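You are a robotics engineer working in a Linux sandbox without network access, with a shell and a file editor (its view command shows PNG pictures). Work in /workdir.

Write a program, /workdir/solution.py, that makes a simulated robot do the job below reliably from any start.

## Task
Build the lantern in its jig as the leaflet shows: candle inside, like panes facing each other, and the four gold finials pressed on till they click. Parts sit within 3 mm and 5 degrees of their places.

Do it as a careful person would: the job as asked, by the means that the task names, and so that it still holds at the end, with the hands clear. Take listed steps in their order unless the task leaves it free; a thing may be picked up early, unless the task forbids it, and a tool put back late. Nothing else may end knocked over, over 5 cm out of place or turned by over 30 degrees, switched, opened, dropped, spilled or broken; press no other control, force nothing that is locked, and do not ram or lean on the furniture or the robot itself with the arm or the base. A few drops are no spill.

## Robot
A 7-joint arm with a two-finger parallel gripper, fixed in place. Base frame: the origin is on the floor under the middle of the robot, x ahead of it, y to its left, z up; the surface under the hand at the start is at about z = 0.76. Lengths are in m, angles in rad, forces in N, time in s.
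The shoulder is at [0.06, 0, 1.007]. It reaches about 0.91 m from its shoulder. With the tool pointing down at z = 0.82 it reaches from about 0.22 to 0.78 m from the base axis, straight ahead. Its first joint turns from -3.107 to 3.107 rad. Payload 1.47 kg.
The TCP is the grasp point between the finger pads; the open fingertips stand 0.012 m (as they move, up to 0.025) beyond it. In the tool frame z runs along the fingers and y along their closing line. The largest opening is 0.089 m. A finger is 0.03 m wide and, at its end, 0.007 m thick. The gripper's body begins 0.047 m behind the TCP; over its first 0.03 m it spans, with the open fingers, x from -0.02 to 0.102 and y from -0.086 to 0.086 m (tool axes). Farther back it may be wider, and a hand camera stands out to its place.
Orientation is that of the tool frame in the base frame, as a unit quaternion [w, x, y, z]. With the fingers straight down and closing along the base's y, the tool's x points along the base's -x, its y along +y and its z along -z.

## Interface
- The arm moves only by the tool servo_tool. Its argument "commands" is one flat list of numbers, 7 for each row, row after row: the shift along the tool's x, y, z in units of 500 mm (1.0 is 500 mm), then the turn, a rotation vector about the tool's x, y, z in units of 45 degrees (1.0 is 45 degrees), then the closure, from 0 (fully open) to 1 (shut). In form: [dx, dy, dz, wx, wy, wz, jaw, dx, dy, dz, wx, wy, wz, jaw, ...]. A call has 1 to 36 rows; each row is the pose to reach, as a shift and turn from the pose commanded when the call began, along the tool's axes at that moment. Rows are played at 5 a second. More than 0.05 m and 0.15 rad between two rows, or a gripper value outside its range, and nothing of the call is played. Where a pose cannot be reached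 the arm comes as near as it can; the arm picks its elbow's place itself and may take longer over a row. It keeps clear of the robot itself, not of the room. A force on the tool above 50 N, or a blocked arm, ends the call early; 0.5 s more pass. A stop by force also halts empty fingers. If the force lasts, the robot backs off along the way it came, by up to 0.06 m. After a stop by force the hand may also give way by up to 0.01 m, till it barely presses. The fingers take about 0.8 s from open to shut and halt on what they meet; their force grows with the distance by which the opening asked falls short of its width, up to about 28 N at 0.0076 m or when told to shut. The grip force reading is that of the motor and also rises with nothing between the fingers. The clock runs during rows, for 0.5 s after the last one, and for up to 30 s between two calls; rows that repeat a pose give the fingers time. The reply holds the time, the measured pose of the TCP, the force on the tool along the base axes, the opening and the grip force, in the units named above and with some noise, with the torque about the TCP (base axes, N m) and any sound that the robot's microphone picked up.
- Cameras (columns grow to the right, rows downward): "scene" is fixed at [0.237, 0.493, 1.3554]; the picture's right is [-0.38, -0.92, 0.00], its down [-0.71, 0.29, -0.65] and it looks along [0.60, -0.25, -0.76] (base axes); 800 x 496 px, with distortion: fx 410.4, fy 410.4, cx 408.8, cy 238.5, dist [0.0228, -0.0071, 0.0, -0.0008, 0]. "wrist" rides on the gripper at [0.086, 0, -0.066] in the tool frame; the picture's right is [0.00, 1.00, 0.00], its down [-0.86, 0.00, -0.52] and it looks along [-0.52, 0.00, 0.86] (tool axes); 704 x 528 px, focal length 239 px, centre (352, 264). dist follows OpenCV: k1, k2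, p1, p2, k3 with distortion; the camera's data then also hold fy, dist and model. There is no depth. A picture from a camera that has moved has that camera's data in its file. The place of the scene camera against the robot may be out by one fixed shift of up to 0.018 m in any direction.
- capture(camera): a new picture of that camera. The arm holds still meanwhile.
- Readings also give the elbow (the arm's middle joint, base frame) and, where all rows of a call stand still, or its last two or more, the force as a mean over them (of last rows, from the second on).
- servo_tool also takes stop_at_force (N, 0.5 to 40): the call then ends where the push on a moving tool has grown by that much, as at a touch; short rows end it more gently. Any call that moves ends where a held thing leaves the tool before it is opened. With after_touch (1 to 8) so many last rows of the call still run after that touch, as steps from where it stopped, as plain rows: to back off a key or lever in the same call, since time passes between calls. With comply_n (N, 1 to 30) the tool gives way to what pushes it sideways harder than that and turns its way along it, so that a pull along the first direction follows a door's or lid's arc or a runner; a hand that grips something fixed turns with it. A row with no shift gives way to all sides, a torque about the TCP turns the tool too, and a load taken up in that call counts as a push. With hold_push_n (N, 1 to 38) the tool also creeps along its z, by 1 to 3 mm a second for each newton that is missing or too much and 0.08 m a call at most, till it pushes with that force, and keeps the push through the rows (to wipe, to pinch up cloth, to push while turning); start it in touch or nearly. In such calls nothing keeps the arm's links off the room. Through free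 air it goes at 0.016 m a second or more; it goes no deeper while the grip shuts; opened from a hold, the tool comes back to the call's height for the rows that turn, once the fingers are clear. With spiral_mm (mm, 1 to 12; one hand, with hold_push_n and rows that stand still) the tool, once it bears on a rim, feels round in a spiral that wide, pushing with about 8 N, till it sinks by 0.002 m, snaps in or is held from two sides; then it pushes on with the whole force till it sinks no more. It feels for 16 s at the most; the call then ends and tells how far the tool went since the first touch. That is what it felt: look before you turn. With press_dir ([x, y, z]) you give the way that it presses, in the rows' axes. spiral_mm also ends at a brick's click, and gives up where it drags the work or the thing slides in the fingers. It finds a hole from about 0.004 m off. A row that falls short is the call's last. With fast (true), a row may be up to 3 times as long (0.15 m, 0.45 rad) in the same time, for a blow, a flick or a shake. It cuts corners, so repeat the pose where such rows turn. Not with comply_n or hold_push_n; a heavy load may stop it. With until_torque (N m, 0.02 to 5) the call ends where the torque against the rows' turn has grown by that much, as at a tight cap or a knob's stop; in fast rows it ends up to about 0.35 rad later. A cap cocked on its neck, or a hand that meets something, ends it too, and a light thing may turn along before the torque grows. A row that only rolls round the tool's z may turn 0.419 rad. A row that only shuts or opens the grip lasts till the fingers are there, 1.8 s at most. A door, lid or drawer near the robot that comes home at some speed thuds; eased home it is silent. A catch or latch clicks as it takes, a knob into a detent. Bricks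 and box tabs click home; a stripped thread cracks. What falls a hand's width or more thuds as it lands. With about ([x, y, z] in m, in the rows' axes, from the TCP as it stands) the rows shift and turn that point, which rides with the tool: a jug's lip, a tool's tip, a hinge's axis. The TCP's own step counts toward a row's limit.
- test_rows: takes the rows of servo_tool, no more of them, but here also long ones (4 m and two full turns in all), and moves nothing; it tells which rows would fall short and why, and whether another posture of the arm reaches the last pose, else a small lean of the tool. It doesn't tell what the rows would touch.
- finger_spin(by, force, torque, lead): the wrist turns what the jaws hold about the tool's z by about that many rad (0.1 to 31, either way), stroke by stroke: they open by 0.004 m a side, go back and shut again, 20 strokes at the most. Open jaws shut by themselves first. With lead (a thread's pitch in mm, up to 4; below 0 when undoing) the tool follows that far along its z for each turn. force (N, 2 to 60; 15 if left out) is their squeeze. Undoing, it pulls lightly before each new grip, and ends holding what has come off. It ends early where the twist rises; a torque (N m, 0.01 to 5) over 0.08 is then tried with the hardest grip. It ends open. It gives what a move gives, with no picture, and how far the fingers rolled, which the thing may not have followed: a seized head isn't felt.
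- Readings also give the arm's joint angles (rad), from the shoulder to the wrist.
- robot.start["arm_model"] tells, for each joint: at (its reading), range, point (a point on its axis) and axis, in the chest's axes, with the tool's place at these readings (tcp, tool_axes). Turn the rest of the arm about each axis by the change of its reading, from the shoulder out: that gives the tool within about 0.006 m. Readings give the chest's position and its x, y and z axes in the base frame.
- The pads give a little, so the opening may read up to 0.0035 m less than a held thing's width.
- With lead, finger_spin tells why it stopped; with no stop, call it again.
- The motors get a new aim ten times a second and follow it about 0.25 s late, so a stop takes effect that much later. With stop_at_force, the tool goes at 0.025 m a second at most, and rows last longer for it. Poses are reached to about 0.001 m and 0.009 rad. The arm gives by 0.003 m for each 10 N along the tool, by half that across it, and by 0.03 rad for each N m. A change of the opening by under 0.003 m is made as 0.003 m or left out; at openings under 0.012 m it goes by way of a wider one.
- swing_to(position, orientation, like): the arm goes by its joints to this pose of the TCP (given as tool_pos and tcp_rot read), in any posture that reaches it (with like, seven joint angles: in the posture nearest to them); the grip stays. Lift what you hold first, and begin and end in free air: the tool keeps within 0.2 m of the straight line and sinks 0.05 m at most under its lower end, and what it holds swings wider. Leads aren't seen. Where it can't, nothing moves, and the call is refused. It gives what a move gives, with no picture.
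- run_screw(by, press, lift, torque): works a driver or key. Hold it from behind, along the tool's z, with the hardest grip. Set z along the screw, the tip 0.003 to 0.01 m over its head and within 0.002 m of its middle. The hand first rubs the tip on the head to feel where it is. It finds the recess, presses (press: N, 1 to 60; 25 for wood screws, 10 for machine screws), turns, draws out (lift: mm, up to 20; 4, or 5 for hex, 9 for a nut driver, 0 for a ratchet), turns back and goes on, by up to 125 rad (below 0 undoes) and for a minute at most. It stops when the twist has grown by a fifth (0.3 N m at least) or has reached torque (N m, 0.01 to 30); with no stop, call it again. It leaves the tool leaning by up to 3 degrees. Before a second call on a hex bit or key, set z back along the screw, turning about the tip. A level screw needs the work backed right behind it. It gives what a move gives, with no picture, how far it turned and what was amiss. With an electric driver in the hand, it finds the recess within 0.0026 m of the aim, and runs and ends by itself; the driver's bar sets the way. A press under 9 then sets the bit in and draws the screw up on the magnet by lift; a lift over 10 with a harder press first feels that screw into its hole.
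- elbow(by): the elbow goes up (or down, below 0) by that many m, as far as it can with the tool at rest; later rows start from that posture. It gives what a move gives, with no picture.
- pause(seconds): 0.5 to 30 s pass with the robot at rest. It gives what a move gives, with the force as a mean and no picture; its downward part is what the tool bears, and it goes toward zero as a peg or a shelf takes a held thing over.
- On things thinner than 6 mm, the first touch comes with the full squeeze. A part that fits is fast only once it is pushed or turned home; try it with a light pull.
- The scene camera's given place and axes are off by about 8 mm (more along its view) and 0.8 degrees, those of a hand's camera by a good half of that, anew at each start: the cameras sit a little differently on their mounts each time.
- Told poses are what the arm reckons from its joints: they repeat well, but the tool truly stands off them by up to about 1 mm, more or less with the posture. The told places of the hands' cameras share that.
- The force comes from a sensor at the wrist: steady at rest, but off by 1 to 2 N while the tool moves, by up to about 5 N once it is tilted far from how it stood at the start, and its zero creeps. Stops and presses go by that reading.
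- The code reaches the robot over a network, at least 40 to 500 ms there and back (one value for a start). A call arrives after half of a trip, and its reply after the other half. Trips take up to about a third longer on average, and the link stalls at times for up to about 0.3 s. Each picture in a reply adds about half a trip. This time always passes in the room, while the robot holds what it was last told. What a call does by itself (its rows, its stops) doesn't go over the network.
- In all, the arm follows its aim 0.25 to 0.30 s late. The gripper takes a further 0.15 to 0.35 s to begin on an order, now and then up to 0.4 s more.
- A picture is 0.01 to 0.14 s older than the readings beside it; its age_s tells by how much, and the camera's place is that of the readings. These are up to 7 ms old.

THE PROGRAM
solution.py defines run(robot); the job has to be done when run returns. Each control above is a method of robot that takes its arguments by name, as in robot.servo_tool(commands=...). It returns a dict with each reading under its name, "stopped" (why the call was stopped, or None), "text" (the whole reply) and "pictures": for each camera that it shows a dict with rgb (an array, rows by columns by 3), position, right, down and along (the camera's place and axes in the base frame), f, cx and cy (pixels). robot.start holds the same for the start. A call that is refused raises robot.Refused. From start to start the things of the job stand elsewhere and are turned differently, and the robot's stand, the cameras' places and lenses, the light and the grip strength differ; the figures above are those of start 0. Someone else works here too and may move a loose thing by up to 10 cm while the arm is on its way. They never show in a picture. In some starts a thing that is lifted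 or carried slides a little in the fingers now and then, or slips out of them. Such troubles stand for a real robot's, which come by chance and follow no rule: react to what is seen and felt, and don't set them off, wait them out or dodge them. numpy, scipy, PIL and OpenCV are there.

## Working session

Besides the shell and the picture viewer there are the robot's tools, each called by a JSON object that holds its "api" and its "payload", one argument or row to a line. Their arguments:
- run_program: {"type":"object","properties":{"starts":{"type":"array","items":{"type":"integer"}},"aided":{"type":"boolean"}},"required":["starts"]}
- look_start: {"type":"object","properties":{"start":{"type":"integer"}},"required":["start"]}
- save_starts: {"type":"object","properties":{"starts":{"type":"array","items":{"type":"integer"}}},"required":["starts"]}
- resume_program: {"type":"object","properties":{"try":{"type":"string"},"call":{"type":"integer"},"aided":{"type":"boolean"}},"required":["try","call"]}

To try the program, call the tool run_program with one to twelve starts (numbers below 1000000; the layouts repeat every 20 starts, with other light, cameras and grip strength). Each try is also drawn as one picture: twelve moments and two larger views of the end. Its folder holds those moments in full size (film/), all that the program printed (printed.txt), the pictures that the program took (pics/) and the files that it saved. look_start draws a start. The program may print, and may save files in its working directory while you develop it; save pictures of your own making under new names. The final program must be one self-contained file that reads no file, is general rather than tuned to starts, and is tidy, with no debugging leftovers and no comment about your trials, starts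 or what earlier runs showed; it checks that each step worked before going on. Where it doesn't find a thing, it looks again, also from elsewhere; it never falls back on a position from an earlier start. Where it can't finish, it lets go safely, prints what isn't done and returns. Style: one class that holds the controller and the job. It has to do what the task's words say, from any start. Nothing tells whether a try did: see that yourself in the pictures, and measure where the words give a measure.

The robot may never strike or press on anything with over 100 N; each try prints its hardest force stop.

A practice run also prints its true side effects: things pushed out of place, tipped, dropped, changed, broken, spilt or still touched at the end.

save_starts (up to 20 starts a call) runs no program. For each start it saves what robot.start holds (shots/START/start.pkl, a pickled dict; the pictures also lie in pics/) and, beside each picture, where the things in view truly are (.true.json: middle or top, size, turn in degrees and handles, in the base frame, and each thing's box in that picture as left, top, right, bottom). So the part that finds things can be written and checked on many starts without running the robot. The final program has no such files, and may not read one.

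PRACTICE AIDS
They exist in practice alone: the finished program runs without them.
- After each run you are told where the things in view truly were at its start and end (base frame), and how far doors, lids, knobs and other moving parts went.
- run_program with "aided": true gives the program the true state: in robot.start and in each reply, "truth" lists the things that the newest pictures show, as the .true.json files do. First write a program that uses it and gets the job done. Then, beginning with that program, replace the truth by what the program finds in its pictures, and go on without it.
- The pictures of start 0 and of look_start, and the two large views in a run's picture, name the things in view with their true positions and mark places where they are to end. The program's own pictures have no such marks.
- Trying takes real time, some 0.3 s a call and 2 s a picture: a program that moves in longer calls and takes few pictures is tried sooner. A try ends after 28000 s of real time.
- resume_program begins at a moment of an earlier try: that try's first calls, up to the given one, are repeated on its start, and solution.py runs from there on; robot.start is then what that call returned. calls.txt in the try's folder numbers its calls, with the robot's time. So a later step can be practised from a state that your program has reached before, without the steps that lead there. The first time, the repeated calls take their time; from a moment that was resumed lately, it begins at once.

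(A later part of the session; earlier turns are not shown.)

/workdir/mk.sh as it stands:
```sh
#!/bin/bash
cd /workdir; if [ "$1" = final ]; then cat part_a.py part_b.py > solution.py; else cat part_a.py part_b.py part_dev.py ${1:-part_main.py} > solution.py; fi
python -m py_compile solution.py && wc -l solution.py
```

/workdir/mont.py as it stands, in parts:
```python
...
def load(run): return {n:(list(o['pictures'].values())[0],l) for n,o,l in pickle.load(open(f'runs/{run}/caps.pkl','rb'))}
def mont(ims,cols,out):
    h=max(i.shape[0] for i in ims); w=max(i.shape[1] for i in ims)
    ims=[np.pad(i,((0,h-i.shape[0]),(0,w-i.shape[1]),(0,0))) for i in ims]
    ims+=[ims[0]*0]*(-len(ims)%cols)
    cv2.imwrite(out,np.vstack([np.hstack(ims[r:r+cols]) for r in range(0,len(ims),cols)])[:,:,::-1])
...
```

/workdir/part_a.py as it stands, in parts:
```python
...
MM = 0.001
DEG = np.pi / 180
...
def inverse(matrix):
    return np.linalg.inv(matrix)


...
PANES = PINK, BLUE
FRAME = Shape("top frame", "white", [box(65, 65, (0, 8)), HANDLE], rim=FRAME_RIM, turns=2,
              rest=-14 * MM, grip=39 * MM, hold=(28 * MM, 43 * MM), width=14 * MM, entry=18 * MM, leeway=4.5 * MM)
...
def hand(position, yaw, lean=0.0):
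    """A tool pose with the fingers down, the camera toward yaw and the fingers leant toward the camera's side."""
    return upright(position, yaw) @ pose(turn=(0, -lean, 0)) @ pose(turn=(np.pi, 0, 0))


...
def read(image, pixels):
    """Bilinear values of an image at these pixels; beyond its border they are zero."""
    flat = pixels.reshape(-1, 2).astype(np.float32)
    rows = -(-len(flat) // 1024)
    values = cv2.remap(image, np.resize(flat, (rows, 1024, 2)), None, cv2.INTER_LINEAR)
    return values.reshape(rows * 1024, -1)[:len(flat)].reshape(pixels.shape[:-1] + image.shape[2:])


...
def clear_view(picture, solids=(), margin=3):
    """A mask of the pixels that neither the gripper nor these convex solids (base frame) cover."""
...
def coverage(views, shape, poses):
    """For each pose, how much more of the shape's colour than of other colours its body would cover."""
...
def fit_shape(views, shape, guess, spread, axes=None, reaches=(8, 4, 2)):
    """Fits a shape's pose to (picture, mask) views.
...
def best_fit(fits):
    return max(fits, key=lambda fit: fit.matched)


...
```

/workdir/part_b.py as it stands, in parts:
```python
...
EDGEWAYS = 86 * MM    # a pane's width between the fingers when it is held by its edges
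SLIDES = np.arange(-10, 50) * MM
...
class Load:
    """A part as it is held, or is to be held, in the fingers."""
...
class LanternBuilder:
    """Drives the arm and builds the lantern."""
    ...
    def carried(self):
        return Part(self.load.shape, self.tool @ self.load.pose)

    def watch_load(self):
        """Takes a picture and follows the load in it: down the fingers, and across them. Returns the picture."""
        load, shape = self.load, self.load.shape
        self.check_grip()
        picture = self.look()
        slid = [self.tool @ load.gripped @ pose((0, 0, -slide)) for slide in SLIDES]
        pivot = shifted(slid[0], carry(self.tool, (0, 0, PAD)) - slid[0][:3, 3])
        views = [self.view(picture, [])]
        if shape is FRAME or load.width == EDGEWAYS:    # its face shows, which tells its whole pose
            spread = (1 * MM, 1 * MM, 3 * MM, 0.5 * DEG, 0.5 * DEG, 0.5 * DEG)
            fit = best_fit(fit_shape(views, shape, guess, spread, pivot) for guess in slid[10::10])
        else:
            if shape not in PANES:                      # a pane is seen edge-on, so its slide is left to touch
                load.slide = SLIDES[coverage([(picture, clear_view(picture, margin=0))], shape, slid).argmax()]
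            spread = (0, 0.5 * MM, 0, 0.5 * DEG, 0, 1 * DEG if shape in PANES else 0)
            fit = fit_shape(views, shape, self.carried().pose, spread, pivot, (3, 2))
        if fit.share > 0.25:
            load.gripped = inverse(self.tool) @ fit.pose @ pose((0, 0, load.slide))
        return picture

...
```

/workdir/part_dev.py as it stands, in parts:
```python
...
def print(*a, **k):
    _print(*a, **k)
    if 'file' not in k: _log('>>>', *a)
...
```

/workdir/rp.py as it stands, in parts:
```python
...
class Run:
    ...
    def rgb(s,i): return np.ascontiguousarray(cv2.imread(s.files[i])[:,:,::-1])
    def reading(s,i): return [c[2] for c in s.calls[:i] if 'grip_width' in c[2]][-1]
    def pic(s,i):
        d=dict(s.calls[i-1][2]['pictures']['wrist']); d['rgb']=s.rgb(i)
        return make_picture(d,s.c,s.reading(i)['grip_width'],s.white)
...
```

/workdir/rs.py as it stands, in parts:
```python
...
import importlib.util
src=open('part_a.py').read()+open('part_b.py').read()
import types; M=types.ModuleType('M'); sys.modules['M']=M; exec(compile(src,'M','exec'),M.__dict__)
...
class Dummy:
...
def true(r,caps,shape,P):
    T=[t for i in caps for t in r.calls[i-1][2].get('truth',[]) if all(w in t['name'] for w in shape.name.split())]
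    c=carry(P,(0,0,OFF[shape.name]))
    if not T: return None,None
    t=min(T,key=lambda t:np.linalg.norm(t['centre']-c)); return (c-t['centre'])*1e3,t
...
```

```bash
cd /workdir && for s in 69 71; do sed -n '/==== top frame/,/shows/p' runs/021_start$s/log.txt | cut -c1-190; done; grep -H "joints" runs/021_*/log.txt | python -c "
import sys
for l in sys.stdin:
    J=eval(l.split('joints ')[1].split(']')[0]+']')
    if abs(J[2])>1.1: print(l[5:50],J)"
```

```text
[269 t501 p269] plan ==== top frame lean 0 pick 90 place 90 
[273 t507 p273] measure ERR [-0.4  0.2 -1.2] true yaw -90.0 tilt 0 joints [1.07, 0.003, -0.623, 2.206, 0.003, 0.935, -1.122] 
[278 t516 p277] take w 0.0135 
[282 t520 p282] watch_load slide 0 [-0.1  0.1 38.9] [-0.  0. -0.] ERR [-0.   0.5 -0.8] true yaw -90.0 tilt 0 
[283 t523 p282] descend h 30.0 F [0.4, 0.5, -1.4] T [-0.08, 0.07, 0.01] 
[285 t524 p285] watch_load slide 0 [ 0.3 -0.8 36.3] [ 1.3 -0.2  0.1] ERR [-0.8  1.2  1.6] true yaw -90.0 tilt 0 
      fit foot d [0.1 0.5 0. ] [0.  0.  0.2] n 18 s 1.00
[287 t525 p287] watch_load slide 0 [ 0.7 -1.6 34.2] [ 2.2 -0.3  0.2] ERR [-0.8  1.5  3.9] true yaw -90.0 tilt 1 
      fit foot d [-0.3  0.5  0. ] [ 0.   0.  -0.4] n 18 s 1.00
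[289 t526 p289] watch_load slide 0 [ 1.1 -2.3 32.6] [ 2.7 -0.1  0.2] ERR [-1.8  1.1  5.3] true yaw -90.0 tilt 2 
      fit foot d [-0.1  0.2  0. ] [0.  0.  0.2] n 18 s 1.00
[291 t528 p291] watch_load slide 0 [ 2.4 -3.  31.1] [ 3.  -0.4  0.5] ERR [-2.7  2.8  6.4] true yaw -90.0 tilt 3 
      fit foot d [-0.6  0.8  0. ] [ 0.   0.  -0.5] n 17 s 0.94
[293 t533 p291] descend h 17.4 F [0.1, 0.6, -1.1] T [-0.09, 0.05, 0.01] STUCK 
[294 t533 p294] watch_load slide 0 [ 2.7 -4.5 30.2] [3.5 0.4 0.3] ERR [-3.9  3.8  7. ] true yaw -90.0 tilt 2 
[296 t534 p296] watch_load slide 0 [ 2.5 -3.7 31.2] [3.4 0.2 0.3] ERR [-2.8  2.7  6. ] true yaw -90.0 tilt 2 
      fit foot d [0.1 0.5 0. ] [0. 0. 0.] n 18 s 1.00
[298 t540 p296] descend h 17.7 F [0.3, 0.6, -0.9] T [-0.07, 0.05, 0.0] STUCK 
[299 t540 p299] watch_load slide 0 [ 1.9 -3.9 29.4] [ 5.1 -0.2  0.2] ERR [-3.3  2.6  8.4] true yaw -90.0 tilt 2 
[301 t541 p301] watch_load slide 0 [ 1.5 -2.9 30.9] [4.9 0.  0.1] ERR [-1.3  2.2  6.4] true yaw -90.0 tilt 3 
      fit foot d [0.1 0.5 0. ] [0.  0.  0.2] n 18 s 1.00
[303 t542 p303] watch_load slide 0 [-0.1 -0.4 39.3] [1.7 0.5 0.2] ERR [ 0.7  0.7 -1.7] true yaw -90.0 tilt 4 
      fit foot d [-0.1  0.5  0. ] [0. 0. 0.] n 18 s 1.00
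[305 t543 p305] watch_load slide 0 [-0.1 -0.4 38.8] [0.8 0.1 0. ] ERR [-0.4  0.3 -1.7] true yaw -90.0 tilt 1 
      fit foot d [0.7 0.6 0. ] [0.  0.  0.7] n 18 s 1.00
[307 t544 p307] watch_load slide 0 [ 0.2 -1.2 36. ] [ 2.3 -0.6  0.3] ERR [-0.9  0.8  1.7] true yaw -89.0 tilt 1 
      fit foot d [-0.   0.5  0. ] [0. 0. 0.] n 17 s 0.94
[309 t551 p307] descend h 12.4 F [0.2, 0.6, -1.0] T [-0.12, 0.07, 0.0] STUCK 
[310 t551 p310] watch_load slide 0 [-0.3 -0.6 38.8] [ 1.1 -0.2  0. ] ERR [-0.8  0.8 -1.5] true yaw -90.0 tilt 1 
[312 t552 p312] watch_load slide 0 [-0.3 -0.5 38.8] [ 0.8 -0.2 -0. ] ERR [-0.1  1.  -0.7] true yaw -90.0 tilt 2 
      fit foot d [-0.2  0.4  0. ] [ 0.  0. -0.] n 18 s 1.00
[314 t554 p314] watch_load slide 0 [-0.3 -0.5 38.5] [ 1.1 -0.6  0.1] ERR [-0.7  0.5 -0.6] true yaw -90.0 tilt 0 
      fit foot d [-0.3  1.3  0. ] [0. 0. 0.] n 18 s 1.00
[316 t561 p314] descend h 8.6 F [0.1, 0.5, -0.1] T [-0.1, 0.05, 0.0] STUCK 
[317 t561 p317] watch_load slide 0 [-0.3 -0.6 38.8] [ 0.8 -0.3 -0. ] ERR [-0.3  1.1 -0.9] true yaw -90.0 tilt 0 
[319 t562 p319] watch_load slide 0 [-0.3 -0.5 38.8] [ 0.7 -0.3 -0. ] ERR [-0.2  0.6 -1.3] true yaw -90.0 tilt 1 
      fit foot d [-0.2  0.9  0. ] [ 0.   0.  -0.1] n 18 s 1.00
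[321 t563 p321] watch_load slide 0 [-0.3 -0.5 38.7] [ 0.9 -0.5  0.1] ERR [-0.4  0.9 -0.7] true yaw -90.0 tilt 0 
      fit foot d [0.3 0.5 0. ] [0.  0.  0.2] n 18 s 1.00
[323 t572 p321] descend h 0.2 F [-0.1, 0.6, 0.0] T [-0.07, 0.03, 0.0] 
      fit top frame d [-0.8  0.1  0. ] [ 0.  0. -0.] n 74 s 0.91
[326 t575 p326] shows True ERR [ 0.1  1.9 -1.2] true yaw -90.0 tilt 0 
[272 t558 p272] plan ==== top frame lean 0 pick 90 place 90 
[276 t566 p276] measure ERR [-0.5 -0.3 -2.2] true yaw -90.0 tilt 0 joints [0.084, 0.091, 0.229, 2.103, -0.019, 0.949, -1.246] 
[281 t577 p280] take w 0.0137 
[285 t582 p285] watch_load slide 0 [ 1.1 -2.1 36. ] [-0.3  0.3  0.6] ERR [-2.4  1.4  0.8] true yaw -90.0 tilt 0 
[286 t585 p285] descend h 30.0 F [-0.8, 0.4, -1.1] T [-0.06, -0.1, -0.01] 
[288 t586 p288] watch_load slide 0 [-0.9 -0.  38.4] [ 0.1  0.2 -0. ] ERR [-0.2 -0.6 -2.3] true yaw -90.0 tilt 0 
      fit foot d [0.1 1.3 0. ] [0.  0.  0.1] n 18 s 1.00
[290 t588 p290] watch_load slide 0 [-0.9 -0.  38.4] [0.2 0.2 0. ] ERR [-0.  -0.2 -1.8] true yaw -90.0 tilt 0 
      fit foot d [0.1 0.5 0. ] [0.  0.  0.1] n 18 s 1.00
[292 t590 p292] watch_load slide 0 [-0.9  0.  38.4] [ 0.2  0.2 -0. ] ERR [-0.4  0.1 -1.9] true yaw -90.0 tilt 0 
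      fit foot d [0.3 1.  0. ] [0.  0.  0.3] n 15 s 0.83
[294 t599 p292] descend h 0.3 F [-0.9, 0.3, 0.4] T [-0.01, -0.07, 0.0] 
      fit top frame d [ 0.1 -0.6  0. ] [ 0.   0.  -0.2] n 70 s 0.81
[297 t603 p297] shows True ERR [-0.9 -0.1 -2.2] true yaw -90.0 tilt 0 
021_start67/log.txt:[245 t464 p245] measure E [1.014, -0.543, -1.154, 2.313, -0.579, 0.962, 0.187]
021_start67/log.txt:[273 t522 p273] measure E [2.335, -0.714, -1.571, 2.065, -0.775, 1.204, -0.464]
021_start67/log.txt:[295 t564 p295] measure E [1.145, -1.225, -1.119, 2.562, -1.014, 1.515, 0.623]
021_start72/log.txt:[217 t425 p217] measure E [0.457, 0.361, -1.134, 1.894, 0.515, 1.002, -0.887]
021_start72/log.txt:[334 t655 p334] measure E [0.744, -0.363, -1.166, 2.379, -0.41, 0.951, -0.147]
021_start72/log.txt:[363 t707 p363] measure E [0.696, -0.117, -1.274, 2.278, -0.141, 0.901, -0.487]
021_start72/log.txt:[392 t759 p392] measure E [0.456, 0.223, -1.211, 2.133, 0.26, 0.951, -0.895]
021_start74/log.txt:[245 t531 p245] measure E [0.833, 0.23, -1.105, 1.991, 0.312, 0.897, -0.417]
021_start75/log.txt:[241 t439 p241] measure E [1.997, -0.534, -2.079, 1.714, -0.515, 1.019, 0.058]
021_start77/log.txt:[296 t601 p296] measure E [0.204, 0.244, -1.127, 1.967, 0.428, 1.0, -1.126]
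```

```bash
cd /workdir && grep -n "def watch_load" -A26 part_b_v4.py; cat > t34.py <<'E'
from rs import *
r=Run('021_start69')
ims=[r.rgb(i) for i in (277,282,285,291,303,319)]
mont(ims,3,'v/a.png')
E
python t34.py
```

```text
268:    def watch_load(self):
269-        """Takes a picture and follows the load in it: down the fingers, and across them. Returns the picture."""
270-        load, shape = self.load, self.load.shape
271-        self.check_grip(shape)
272-        picture = self.look()
273-        if shape not in PANES:  # a pane is seen edge-on, so its slide is left to touch
274-            poses = [self.tool @ load.gripped @ pose((0, 0, -slide)) for slide in SLIDES]
275-            load.slide = SLIDES[coverage([(picture, clear_view(picture, margin=0))], shape, poses).argmax()]
276-        placed = self.tool @ load.pose
277-        spread = (0, 0.5 * MM, 0, 0.5 * DEG, 0, 1 * DEG if shape.turns == 2 else 0)
278-        fit = fit_shape([(picture, clear_view(picture))], shape, placed, spread,
279-                        placed @ pose((0, 0, shape.grip - PAD + load.slide)), (3, 2))
280-        if fit.share > 0.25:
281-            load.gripped = inverse(self.tool) @ fit.pose @ pose((0, 0, load.slide))
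282-        return picture
283-
284-    # ------------------------------------------------------------------------------------------ placing
285-
286-    def sight(self, picture):
287-        """The load's seat as this picture shows it, by the foot or, once that is on, the top frame."""
288-        frame = next((part for part in self.built if part.shape is FRAME), None)
289-        if frame:
290-            mark = frame
291-            hiding = frame.solids[1:] + [part.solids[0] for part in self.built if part.shape is FINIAL]
292-        else:
293-            mark = Part(FOOT, self.foot)
294-            hiding = [solid for part in self.loose + self.built for solid in part.solids]
```

View /workdir/v/a.png

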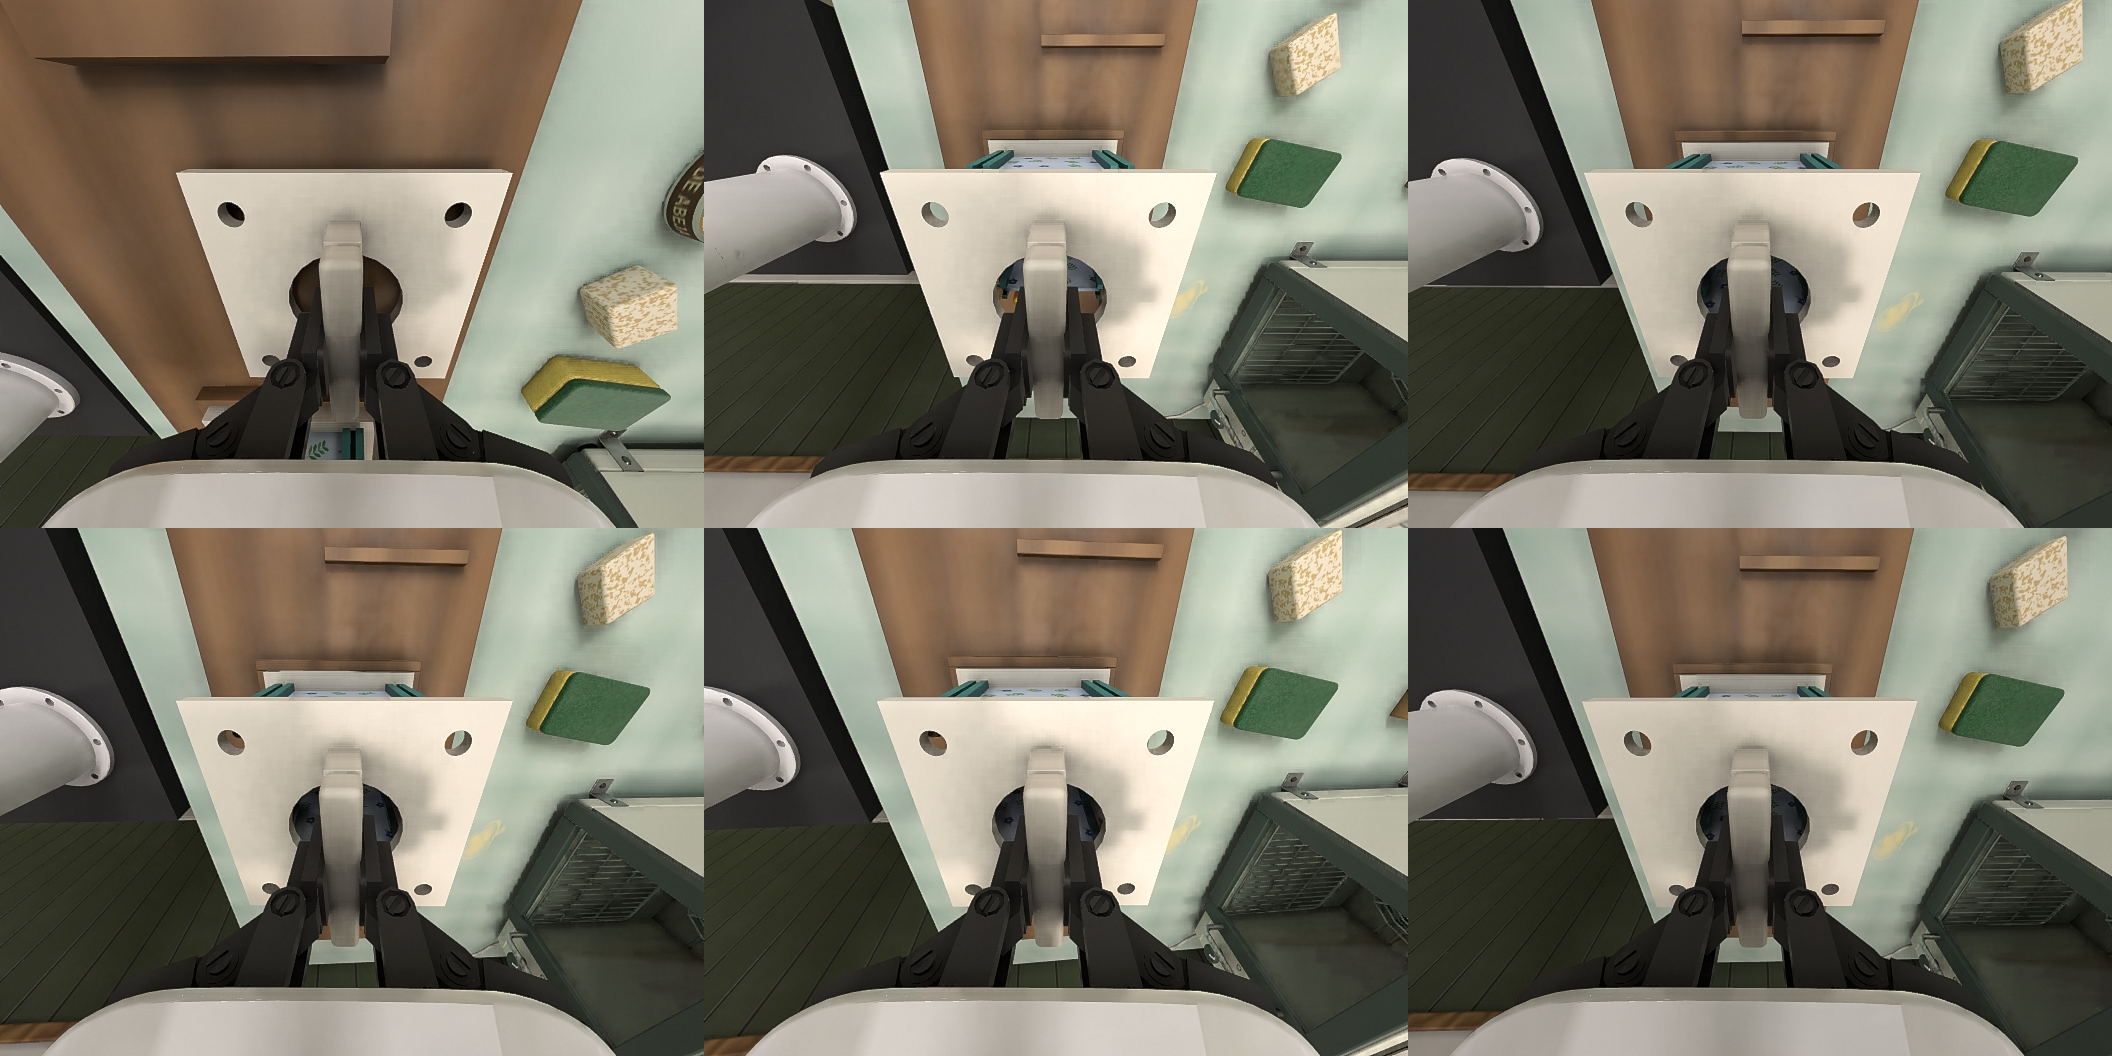

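```bash
cd /workdir && python - <<'E'
s=open('part_b.py').read()
old=s[s.index("        if shape is FRAME or load.width == EDGEWAYS:    # its face"):s.index("        if fit.share > 0.25:\n            load.gripped")]
new='''        if shape not in PANES:      # a pane is seen edge-on, so its slide is left to touch
            load.slide = SLIDES[coverage([(picture, clear_view(picture, margin=0))], shape, slid).argmax()]
        spread = (0, 0.5 * MM, 0, 0.5 * DEG, 0, 1 * DEG if shape.turns == 2 else 0)
        fit = fit_shape(views, shape, self.carried().pose, spread, pivot, (3, 2))
        if shape is FRAME or load.width == EDGEWAYS:    # a face shows, which tells any other shift too
            spread = (1 * MM, 1 * MM, 3 * MM, 0.5 * DEG, 0.5 * DEG, 0.5 * DEG)
            free = best_fit(fit_shape(views, shape, guess, spread, pivot) for guess in slid[10::10])
            fit = free if free.share > fit.share + 0.15 else fit
'''
s=s.replace(old,new)
open('part_b.py','w').write(s)
E
cat > t35.py <<'E'
from rs import *
import glob
for d in sorted(sum([glob.glob(f'runs/{k}_start*') for k in sys.argv[1:]],[])):
    name=d[5:]
    try: r=Run(name)
    except Exception as e: continue
    caps=[i for i in r.caps if .012<r.reading(i)['grip_width']<.0145]
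    if len(caps)<2: continue
    b=M.LanternBuilder(Dummy()); b.correction,b.foot,b.white=r.c,r.foot,r.white
    g=inverse(M.hand((0,0,.039),0)); b.load=M.Load(M.FRAME,g,.014,np.eye(4),np.eye(4))
    out=[]
    f0=M.fit_shape; log=[]
    def f(*a,**k):
        q=f0(*a,**k); log.append(q.share); return q
    M.fit_shape=f
    for i in caps[1:]:
        p=r.pic(i); b.reading=r.reading(i); b.tool=p.tool; b.look=lambda:p; log.clear()
        b.watch_load(); e,T=true(r,[i],M.FRAME,b.carried().pose)
        out.append(f'{np.round(e,1)} s{b.load.slide*1e3:.0f} {log[0]:.2f}/{max(log[1:]):.2f}')
    M.fit_shape=f0
    print(name,' | '.join(out[:5]))
E
python t35.py 021 017 013 2>&1 | cut -c1-230
```

```text
013_start40 [0.  0.8 0. ] s-1 0.58/0.97 | [-0.8  0.4 -0.1] s-2 0.54/0.97
013_start41 [-0.9  0.  -0.7] s-2 0.53/0.97 | [-0.5  0.1 -0.8] s-3 0.64/0.88
013_start42 [ 0.1  0.  -0.4] s-2 0.67/0.89 | [0.4 0.1 0.1] s-2 0.81/0.81 | [-0.2  0.7 -0.2] s-2 0.81/0.81 | [-0.1  0.7 -0.2] s-2 0.82/0.72 | [-0.1  0.9  0.2] s-2 0.81/0.72
013_start43 [ 0.   0.1 -1.3] s-1 0.72/0.95 | [ 0.5 -0.2 -0.8] s-1 0.94/0.94 | [-0.1 -0.5 -1.1] s-1 0.95/0.95
013_start44 [-0.8  0.2 -2.1] s-1 0.68/0.97 | [-0.9  0.  -2.3] s-2 0.57/0.97 | [-0.6  0.1 -1.8] s-3 0.59/0.96
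013_start45 [0.  0.8 0.1] s-1 0.86/0.97 | [ 0.4  0.6 -0.2] s-1 0.84/0.96
013_start46 [-0.2  0.  -1.5] s-1 0.68/0.89 | [ 0.4 -0.  -1.2] s-1 0.88/0.74
013_start47 [ 0.2  0.3 -0.3] s-1 0.48/0.96 | [ 0.5  0.2 -0. ] s-2 0.59/0.96 | [ 0.3 -0.5 -0.5] s-3 0.59/0.95
013_start49 [-0.2 -1.1 -1.2] s-2 0.52/0.95 | [ 0.1 -0.7 -1.2] s-2 0.95/0.95
013_start50 [-0.3  0.4  0.4] s-2 0.62/0.97 | [ 0.2 -0.5 -0.4] s-2 0.96/0.96
017_start52 [ 0.  -0.6 -0.8] s-2 0.59/0.97 | [ 0.2 -0.6 -1.2] s-3 0.57/0.94
017_start53 [-0.8  0.5 -0.7] s-2 0.63/0.88 | [-0.7  0.3 -0.9] s-2 0.84/0.84
017_start54 [-1.   0.3  0.8] s-3 0.57/0.97 | [-0.7  0.   0.6] s-4 0.64/0.88
017_start55 [ 0.3 -0.2 -1.6] s-1 0.70/0.94 | [ 0.7 -0.2 -0.7] s-1 0.88/0.73
017_start56 [ 0.   0.5 -1.6] s-1 0.77/0.97 | [ 0.1  0.8 -0.5] s-3 0.51/0.90 | [ 0.1  0.4 -0.5] s-3 0.96/0.97
017_start57 [ 0.1 -0.  -0.3] s-2 0.60/0.83 | [-0.4  0.2  0.3] s-3 0.74/0.73 | [ 0.2  0.3 -0.2] s-2 0.88/0.86
017_start58 [ 0.4  0.8 -1.4] s-1 0.78/0.97 | [-0.4  0.4 -0.1] s-2 0.74/0.79 | [-0.1  0.6 -0.3] s-3 0.51/0.88 | [-0.2  0.8 -1.4] s-3 0.66/0.85 | [ 0.1  0.4 -1. ] s-3 0.88/0.88
017_start60 [-0.1  1.  -0.8] s-1 0.57/0.97 | [-1.   1.1 -0.7] s-2 0.63/0.88
017_start61 [ 0.1 -0.2 -0.6] s-1 0.65/0.96 | [-0.6 -0.9 -0.4] s-1 0.97/0.83
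017_start62 [ 1.1  0.  -0.5] s-2 0.66/0.97 | [ 0.9  0.5 -0.7] s-4 0.45/0.71 | [ 0.9  0.6 -0.8] s-5 0.47/0.62
017_start63 [ 0.7 -1.5 -0.9] s-1 0.62/0.97 | [ 0.3 -1.2  0.5] s-2 0.78/0.89 | [ 0.1 -1.3 -0.5] s-2 0.64/0.82
021_start66 [0.1 0.8 0.1] s-1 0.82/0.96 | [-0.8  0.8 -0.7] s-1 0.74/0.88
021_start67 [ 0.1 -0.5 -1. ] s-1 0.91/0.96 | [ 0.3 -0.4  0. ] s-1 0.82/0.90
021_start68 [ 0.4 -0.3 -0.9] s-2 0.75/0.97 | [ 0.4 -0.3 -0.6] s-2 0.92/0.86
021_start69 [-0.   0.5 -0.8] s-1 0.82/0.97 | [-0.5  0.7 -0.9] s-2 0.61/0.81 | [ 0.   0.5 -0.8] s-3 0.64/0.97 | [-0.3 -0.1 -1. ] s-4 0.61/0.97 | [-0.5  0.3 -1.4] s-5 0.62/0.97
021_start70 [ 0.4 -0.5 -1. ] s-3 0.58/0.97 | [-0.2 -0.3 -1. ] s-4 0.65/0.85
021_start71 [-0.1  0.5 -0.3] s-2 0.68/0.59 | [-0.2 -0.6 -2.3] s-2 0.61/0.84 | [-0.  -0.2 -1.8] s-3 0.56/0.89 | [-0.4  0.1 -2. ] s-4 0.59/0.84
021_start72 [ 0.1  0.1 -0.7] s-1 0.79/0.97 | [ 0.3 -0.4 -1. ] s-1 0.94/0.94 | [-0.1 -0.4 -1.4] s-2 0.65/0.94
021_start73 [-0.  -0.3 -0.1] s-1 0.78/0.92 | [ 0.1 -1.1 -1.7] s-1 0.78/0.94 | [-0.2 -0.8 -0.9] s-1 0.94/0.94
021_start74 [-0.5 -0.5 -0.2] s-1 0.65/0.98 | [-0.2 -0.1 -0.4] s-1 0.91/0.91
021_start75 [-0.9  0.2 -0.7] s-1 0.57/0.97 | [-0.5 -0.  -0.9] s-1 0.91/0.91
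021_start76 [ 0.8 -0.2 -1.6] s-2 0.68/0.89 | [-0.1  0.  -1.4] s-2 0.84/0.85
021_start77 [-0.3  0.5  0.1] s-1 0.77/0.89 | [-0.2  0.4 -0.5] s-1 0.68/0.84
```

```bash
cd /workdir && python - <<'E'
s=open('part_b.py').read()
old=s[s.index("        if shape not in PANES:      # a pane is seen edge-on"):s.index("        if fit.share > 0.25:\n            load.gripped")]
new='''        if shape is FRAME or load.width == EDGEWAYS:    # its face shows, which tells its whole pose
            spread = (1 * MM, 1 * MM, 2 * MM, 0.3 * DEG, 0.3 * DEG, 0.5 * DEG)
            fit = fit_shape(views, shape, self.carried().pose, spread, pivot, (3, 2))
            if fit.share < 0.7:
                fit = best_fit([fit] + [fit_shape(views, shape, guess, spread, pivot) for guess in slid[10::5]])
        else:
            if shape not in PANES:                      # a pane is seen edge-on, so its slide is left to touch
                load.slide = SLIDES[coverage([(picture, clear_view(picture, margin=0))], shape, slid).argmax()]
            spread = (0, 0.5 * MM, 0, 0.5 * DEG, 0, 1 * DEG if shape in PANES else 0)
            fit = fit_shape(views, shape, self.carried().pose, spread, pivot, (3, 2))
'''
s=s.replace(old,new)
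open('part_b.py','w').write(s)
E
sed -i 's|s{b.load.slide\*1e3:.0f} {log\[0\]:.2f}/{max(log\[1:\]):.2f}|{tilt(b.load.pose@pose(turn=(np.pi,0,0)))/DEG:.1f}d {log[0]:.2f}/{max(log):.2f}|' t35.py; python t35.py 021 017 013 012 2>&1 | cut -c1-230
```

```text
012_start22 [-0.2 -0.1  0.2] 0.7d 0.74/0.74 | [ 0.1  0.2 -0. ] 0.2d 0.97/0.97 | [ 0.4  0.  -0.7] 0.1d 0.97/0.97
012_start27 [-0.3 -0.1 -0.2] 0.1d 0.96/0.96 | [-1.1  0.2 -0.3] 0.2d 0.95/0.95
012_start28 [ 0.3  0.  -0.9] 0.0d 0.91/0.91 | [ 0.3  0.4 -1.1] 0.1d 0.93/0.93
012_start29 [0.1 0.2 0.2] 0.3d 0.91/0.91 | [-0.1 -0.   0.1] 0.2d 0.92/0.92
012_start31 [ 0.3 -0.2 -0.3] 0.1d 0.96/0.96 | [ 0.3 -0.2 -0.5] 0.1d 0.92/0.92 | [ 0.   0.2 -0.4] 0.1d 0.92/0.92 | [-0.1 -0.5 -0.9] 0.1d 0.92/0.92
012_start32 [ 0.2 -0.4 -0.6] 0.1d 0.97/0.97 | [-0.6 -0.2 -0.8] 0.2d 0.89/0.89
012_start34 [ 0.1 -0.6  0.7] 0.6d 0.95/0.95 | [ 0.9 -0.7  0. ] 0.3d 0.91/0.91 | [ 0.7 -0.3 -0.7] 1.1d 0.83/0.83 | [ 0.1 -0.3 -0.4] 1.0d 0.92/0.92
012_start36 [ 0.7 -0.6 -0.8] 0.2d 0.95/0.95 | [-0.2 -0.7 -0.9] 0.3d 0.95/0.95 | [ 0.4 -0.8 -0.7] 0.3d 0.95/0.95
012_start37 [ 0.6 -0.1 -0.9] 0.3d 0.90/0.90 | [-0.  -0.3 -1. ] 0.2d 0.89/0.89
012_start38 [-0.2 -0.6 -1.2] 0.4d 0.88/0.88 | [-0.5 -0.5 -1.3] 0.3d 0.87/0.87 | [-0.4 -0.6 -1.9] 0.3d 0.87/0.87
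012_start39 [-1.2  1.   0.4] 0.1d 0.97/0.97 | [-0.3  0.8 -0. ] 0.1d 0.97/0.97
013_start40 [0.  0.8 0. ] 0.1d 0.97/0.97 | [-0.8  0.4 -0.1] 0.1d 0.97/0.97
013_start41 [-0.9  0.  -0.7] 0.2d 0.97/0.97 | [-0.5  0.1 -0.8] 0.1d 0.88/0.88
013_start42 [ 0.1  0.  -0.4] 0.2d 0.89/0.89 | [ 0.4  0.1 -0.1] 0.2d 0.81/0.81 | [-0.2  0.6 -0.4] 0.2d 0.81/0.81 | [-0.1  0.6 -0.4] 0.2d 0.82/0.82 | [-0.1  0.8  0. ] 0.2d 0.81/0.81
013_start43 [ 0.   0.1 -1.3] 0.1d 0.94/0.94 | [ 0.5 -0.2 -0.8] 0.2d 0.94/0.94 | [-0.1 -0.5 -1.1] 0.2d 0.95/0.95
013_start44 [-0.8  0.2 -2.1] 0.1d 0.97/0.97 | [-0.9  0.  -2.2] 0.2d 0.96/0.96 | [-0.6  0.1 -1.8] 0.2d 0.96/0.96
013_start45 [ 0.1  0.7 -0.4] 0.1d 0.97/0.97 | [ 0.6  0.5 -0.8] 0.2d 0.96/0.96
013_start46 [-0.2  0.  -1.5] 0.1d 0.89/0.89 | [ 0.4 -0.  -1.2] 0.1d 0.88/0.88
013_start47 [ 0.2  0.3 -0.3] 0.4d 0.96/0.96 | [ 0.5  0.2 -0. ] 0.2d 0.96/0.96 | [ 0.3 -0.5 -0.5] 0.2d 0.95/0.95
013_start49 [-0.2 -1.1 -1.2] 0.5d 0.95/0.95 | [ 0.1 -0.8 -1.3] 0.5d 0.95/0.95
013_start50 [-0.3  0.4  0.4] 0.3d 0.97/0.97 | [ 0.2 -0.6 -0.8] 0.1d 0.96/0.96
017_start52 [ 0.  -0.6 -0.8] 0.1d 0.97/0.97 | [ 0.2 -0.6 -1.2] 0.2d 0.94/0.94
017_start53 [-0.8  0.5 -0.7] 0.2d 0.89/0.89 | [-0.7  0.2 -1. ] 0.1d 0.84/0.84
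017_start54 [-0.9  0.3  0.7] 0.2d 0.97/0.97 | [-0.7  0.   0.7] 0.2d 0.88/0.88
017_start55 [ 0.3 -0.2 -1.6] 0.1d 0.94/0.94 | [ 0.7 -0.2 -0.8] 0.0d 0.88/0.88
017_start56 [ 0.1  0.5 -1.6] 0.3d 0.97/0.97 | [ 0.   0.8 -0.6] 0.3d 0.90/0.90 | [ 0.1  0.5 -0.8] 0.3d 0.97/0.97
017_start57 [ 0.   0.  -0.3] 0.3d 0.83/0.83 | [-0.6  0.2 -0.8] 0.2d 0.77/0.77 | [ 0.2  0.3 -0.4] 0.2d 0.86/0.86
017_start58 [ 0.4  0.8 -1.4] 0.2d 0.97/0.97 | [-0.5  0.4 -1.2] 0.2d 0.86/0.86 | [-0.6  0.8 -1.2] 0.2d 0.81/0.81 | [-0.4  0.8 -1.4] 0.8d 0.85/0.85 | [ 0.1  0.4 -1. ] 0.8d 0.88/0.88
017_start60 [-0.1  1.  -0.8] 0.3d 0.97/0.97 | [-1.   1.1 -0.7] 0.2d 0.88/0.88
017_start61 [ 0.1 -0.2 -0.6] 0.3d 0.96/0.96 | [-0.6 -0.9 -0.5] 0.3d 0.98/0.98
017_start62 [ 1.1  0.  -0.5] 0.1d 0.97/0.97 | [ 0.9  0.5 -0.7] 0.1d 0.71/0.71 | [ 0.9  0.6 -0.7] 0.1d 0.62/0.62
017_start63 [ 0.7 -1.5 -0.9] 0.4d 0.97/0.97 | [ 0.3 -1.2 -0.3] 0.8d 0.95/0.95 | [-0.  -1.2 -0.7] 0.4d 0.97/0.97
021_start66 [ 0.1  0.3 -0.8] 0.2d 0.96/0.96 | [-0.8  0.3 -1.5] 0.3d 0.88/0.88
021_start67 [ 0.1 -0.3 -1.4] 0.1d 0.96/0.96 | [ 0.2 -0.2 -0.5] 0.1d 0.90/0.90
021_start68 [ 0.4 -0.3 -1. ] 0.1d 0.97/0.97 | [ 0.4 -0.3 -0.7] 0.0d 0.92/0.92
021_start69 [-0.   0.5 -0.8] 0.0d 0.97/0.97 | [-0.5  0.7 -1.1] 0.1d 0.96/0.96 | [ 0.   0.5 -0.8] 0.1d 0.97/0.97 | [-0.3 -0.1 -1. ] 0.1d 0.97/0.97 | [-0.5  0.3 -1.4] 0.1d 0.97/0.97
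021_start70 [ 0.4 -0.5 -1. ] 0.1d 0.97/0.97 | [-0.1 -0.3 -1. ] 0.2d 0.85/0.85
021_start71 [-0.2 -0.5 -1.6] 0.2d 0.91/0.91 | [-0.2 -0.6 -2.3] 0.3d 0.84/0.84 | [-0.  -0.2 -1.8] 0.3d 0.89/0.89 | [-0.4  0.1 -1.9] 0.3d 0.84/0.84
021_start72 [ 0.1  0.1 -0.7] 0.2d 0.97/0.97 | [ 0.3 -0.4 -1.1] 0.2d 0.94/0.94 | [-0.1 -0.4 -1.4] 0.2d 0.94/0.94
021_start73 [-0.1 -0.8 -0.8] 0.1d 0.92/0.92 | [ 0.1 -1.1 -1.7] 0.1d 0.94/0.94 | [-0.2 -0.8 -0.9] 0.1d 0.94/0.94
021_start74 [-0.5 -0.5 -0.2] 0.2d 0.98/0.98 | [-0.2 -0.1 -0.5] 0.3d 0.91/0.91
021_start75 [-0.9  0.2 -0.7] 0.2d 0.97/0.97 | [-0.5 -0.  -1. ] 0.2d 0.91/0.91
021_start76 [ 0.8 -0.2 -1.6] 0.1d 0.88/0.88 | [-0.2 -0.  -1.4] 0.0d 0.84/0.84
021_start77 [-0.2  0.2 -0.6] 0.2d 0.89/0.89 | [-0.2  0.4 -0.5] 0.2d 0.84/0.84
```

```bash
cd /workdir && cat > t36.py <<'E'
from rs import *
import glob
for d in sorted(sum([glob.glob(f'runs/{k}_start*') for k in sys.argv[1:]],[])):
    name=d[5:]; r=Run(name)
    caps=[i for i in r.caps if .012<r.reading(i)['grip_width']<.0145]
    b=M.LanternBuilder(Dummy()); b.correction,b.foot,b.white=r.c,r.foot,r.white
    out=[]
    for off in (2,3,4,6,9,13,20):
        g=inverse(M.hand((0,0,.039-off*MM),0)); b.load=M.Load(M.FRAME,g,.014,np.eye(4),np.eye(4))
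        i=caps[2]; p=r.pic(i); b.reading=r.reading(i); b.tool=p.tool; b.look=lambda:p
        b.watch_load(); e,T=true(r,[i],M.FRAME,b.carried().pose)
        out.append(f'{np.round(e,1)}')
    print(name,' '.join(out))
E
python t36.py 021 2>&1 | cut -c1-230
```

```text
021_start66 [-0.8  0.3 -1.5] [-0.8  0.3 -1.5] [-0.8  0.3 -1.5] [-0.8  0.3 -1.5] [-0.8  0.3 -1.5] [-0.8  0.3 -1.5] [-0.8  0.3 -1.5]
021_start67 [ 0.2 -0.2 -0.5] [ 0.2 -0.2 -0.5] [ 0.2 -0.1 -0.6] [ 0.2 -0.2 -0.5] [ 0.2 -0.1 -0.6] [ 0.2 -0.1 -0.6] [ 0.2 -0.2 -0.5]
021_start68 [ 0.4 -0.3 -0.7] [ 0.5 -0.3 -0.6] [-0.3 -0.9  1.5] [ 0.4 -0.3 -0.7] [ 0.4 -0.3 -0.7] [ 0.4 -0.3 -0.7] [ 0.4 -0.3 -0.7]
021_start69 [-0.5  0.7 -1.1] [-1.2  1.2  1.7] [-1.4  1.2  1.7] [-0.5  0.7 -1.1] [-0.5  0.7 -1.1] [-0.5  0.7 -1.1] [-0.5  0.7 -1.1]
021_start70 [-0.1 -0.3 -1. ] [-0.1 -0.3 -1. ] [-0.1 -0.3 -1. ] [-0.1 -0.3 -1. ] [-0.1 -0.3 -1. ] [-0.1 -0.3 -1. ] [-0.1 -0.3 -1. ]
021_start71 [-0.2 -0.6 -2.3] [-0.2 -0.6 -2.3] [-0.2 -0.6 -2.3] [-0.2 -0.6 -2.3] [-0.2 -0.6 -2.3] [-0.2 -0.6 -2.3] [-0.2 -0.6 -2.3]
021_start72 [ 0.3 -0.4 -1.1] [ 0.3 -0.4 -1.1] [ 0.3 -0.4 -1.1] [ 0.3 -0.4 -1.1] [ 0.3 -0.4 -1.1] [ 0.3 -0.4 -1.1] [ 0.3 -0.4 -1.1]
021_start73 [ 0.1 -1.1 -1.7] [ 0.1 -1.1 -1.7] [ 0.1 -1.1 -1.7] [ 0.1 -1.1 -1.7] [ 0.1 -1.1 -1.7] [ 0.1 -1.1 -1.7] [ 0.1 -1.1 -1.7]
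021_start74 [-0.2 -0.1 -0.4] [-0.2 -0.1 -0.4] [-0.2 -0.1 -0.5] [-0.2 -0.1 -0.5] [-0.2 -0.1 -0.4] [-0.2 -0.1 -0.4] [-0.2 -0.1 -0.4]
021_start75 [-0.6 -0.  -1. ] [-0.6 -0.  -1. ] [-0.5  0.  -1. ] [-0.6 -0.  -1. ] [-0.6 -0.  -1. ] [-0.6 -0.  -1. ] [-0.6 -0.  -1. ]
021_start76 [-0.2 -0.  -1.4] [-0.2 -0.  -1.4] [-0.2 -0.  -1.4] [-0.2 -0.  -1.4] [-0.2 -0.  -1.4] [-0.1 -0.  -1.4] [-0.1 -0.  -1.4]
021_start77 [-0.2  0.4 -0.5] [-0.2  0.4 -0.5] [-0.2  0.4 -0.5] [-0.2  0.4 -0.5] [-0.2  0.4 -0.5] [-0.2  0.4 -0.5] [-0.2  0.4 -0.5]
```

```bash
cd /workdir && (echo "import os; WHICH=tuple(int(k) for k in np.random.default_rng(int.from_bytes(os.urandom(4),'little')).choice(14,5,replace=False,p=np.array([2,1,1,1,1,2,2,2,2,3,1,1,1,1])/22))"; cat part_drop.py) > part_res.py; ./mk.sh part_res.py
```

```text
1377 solution.py
```

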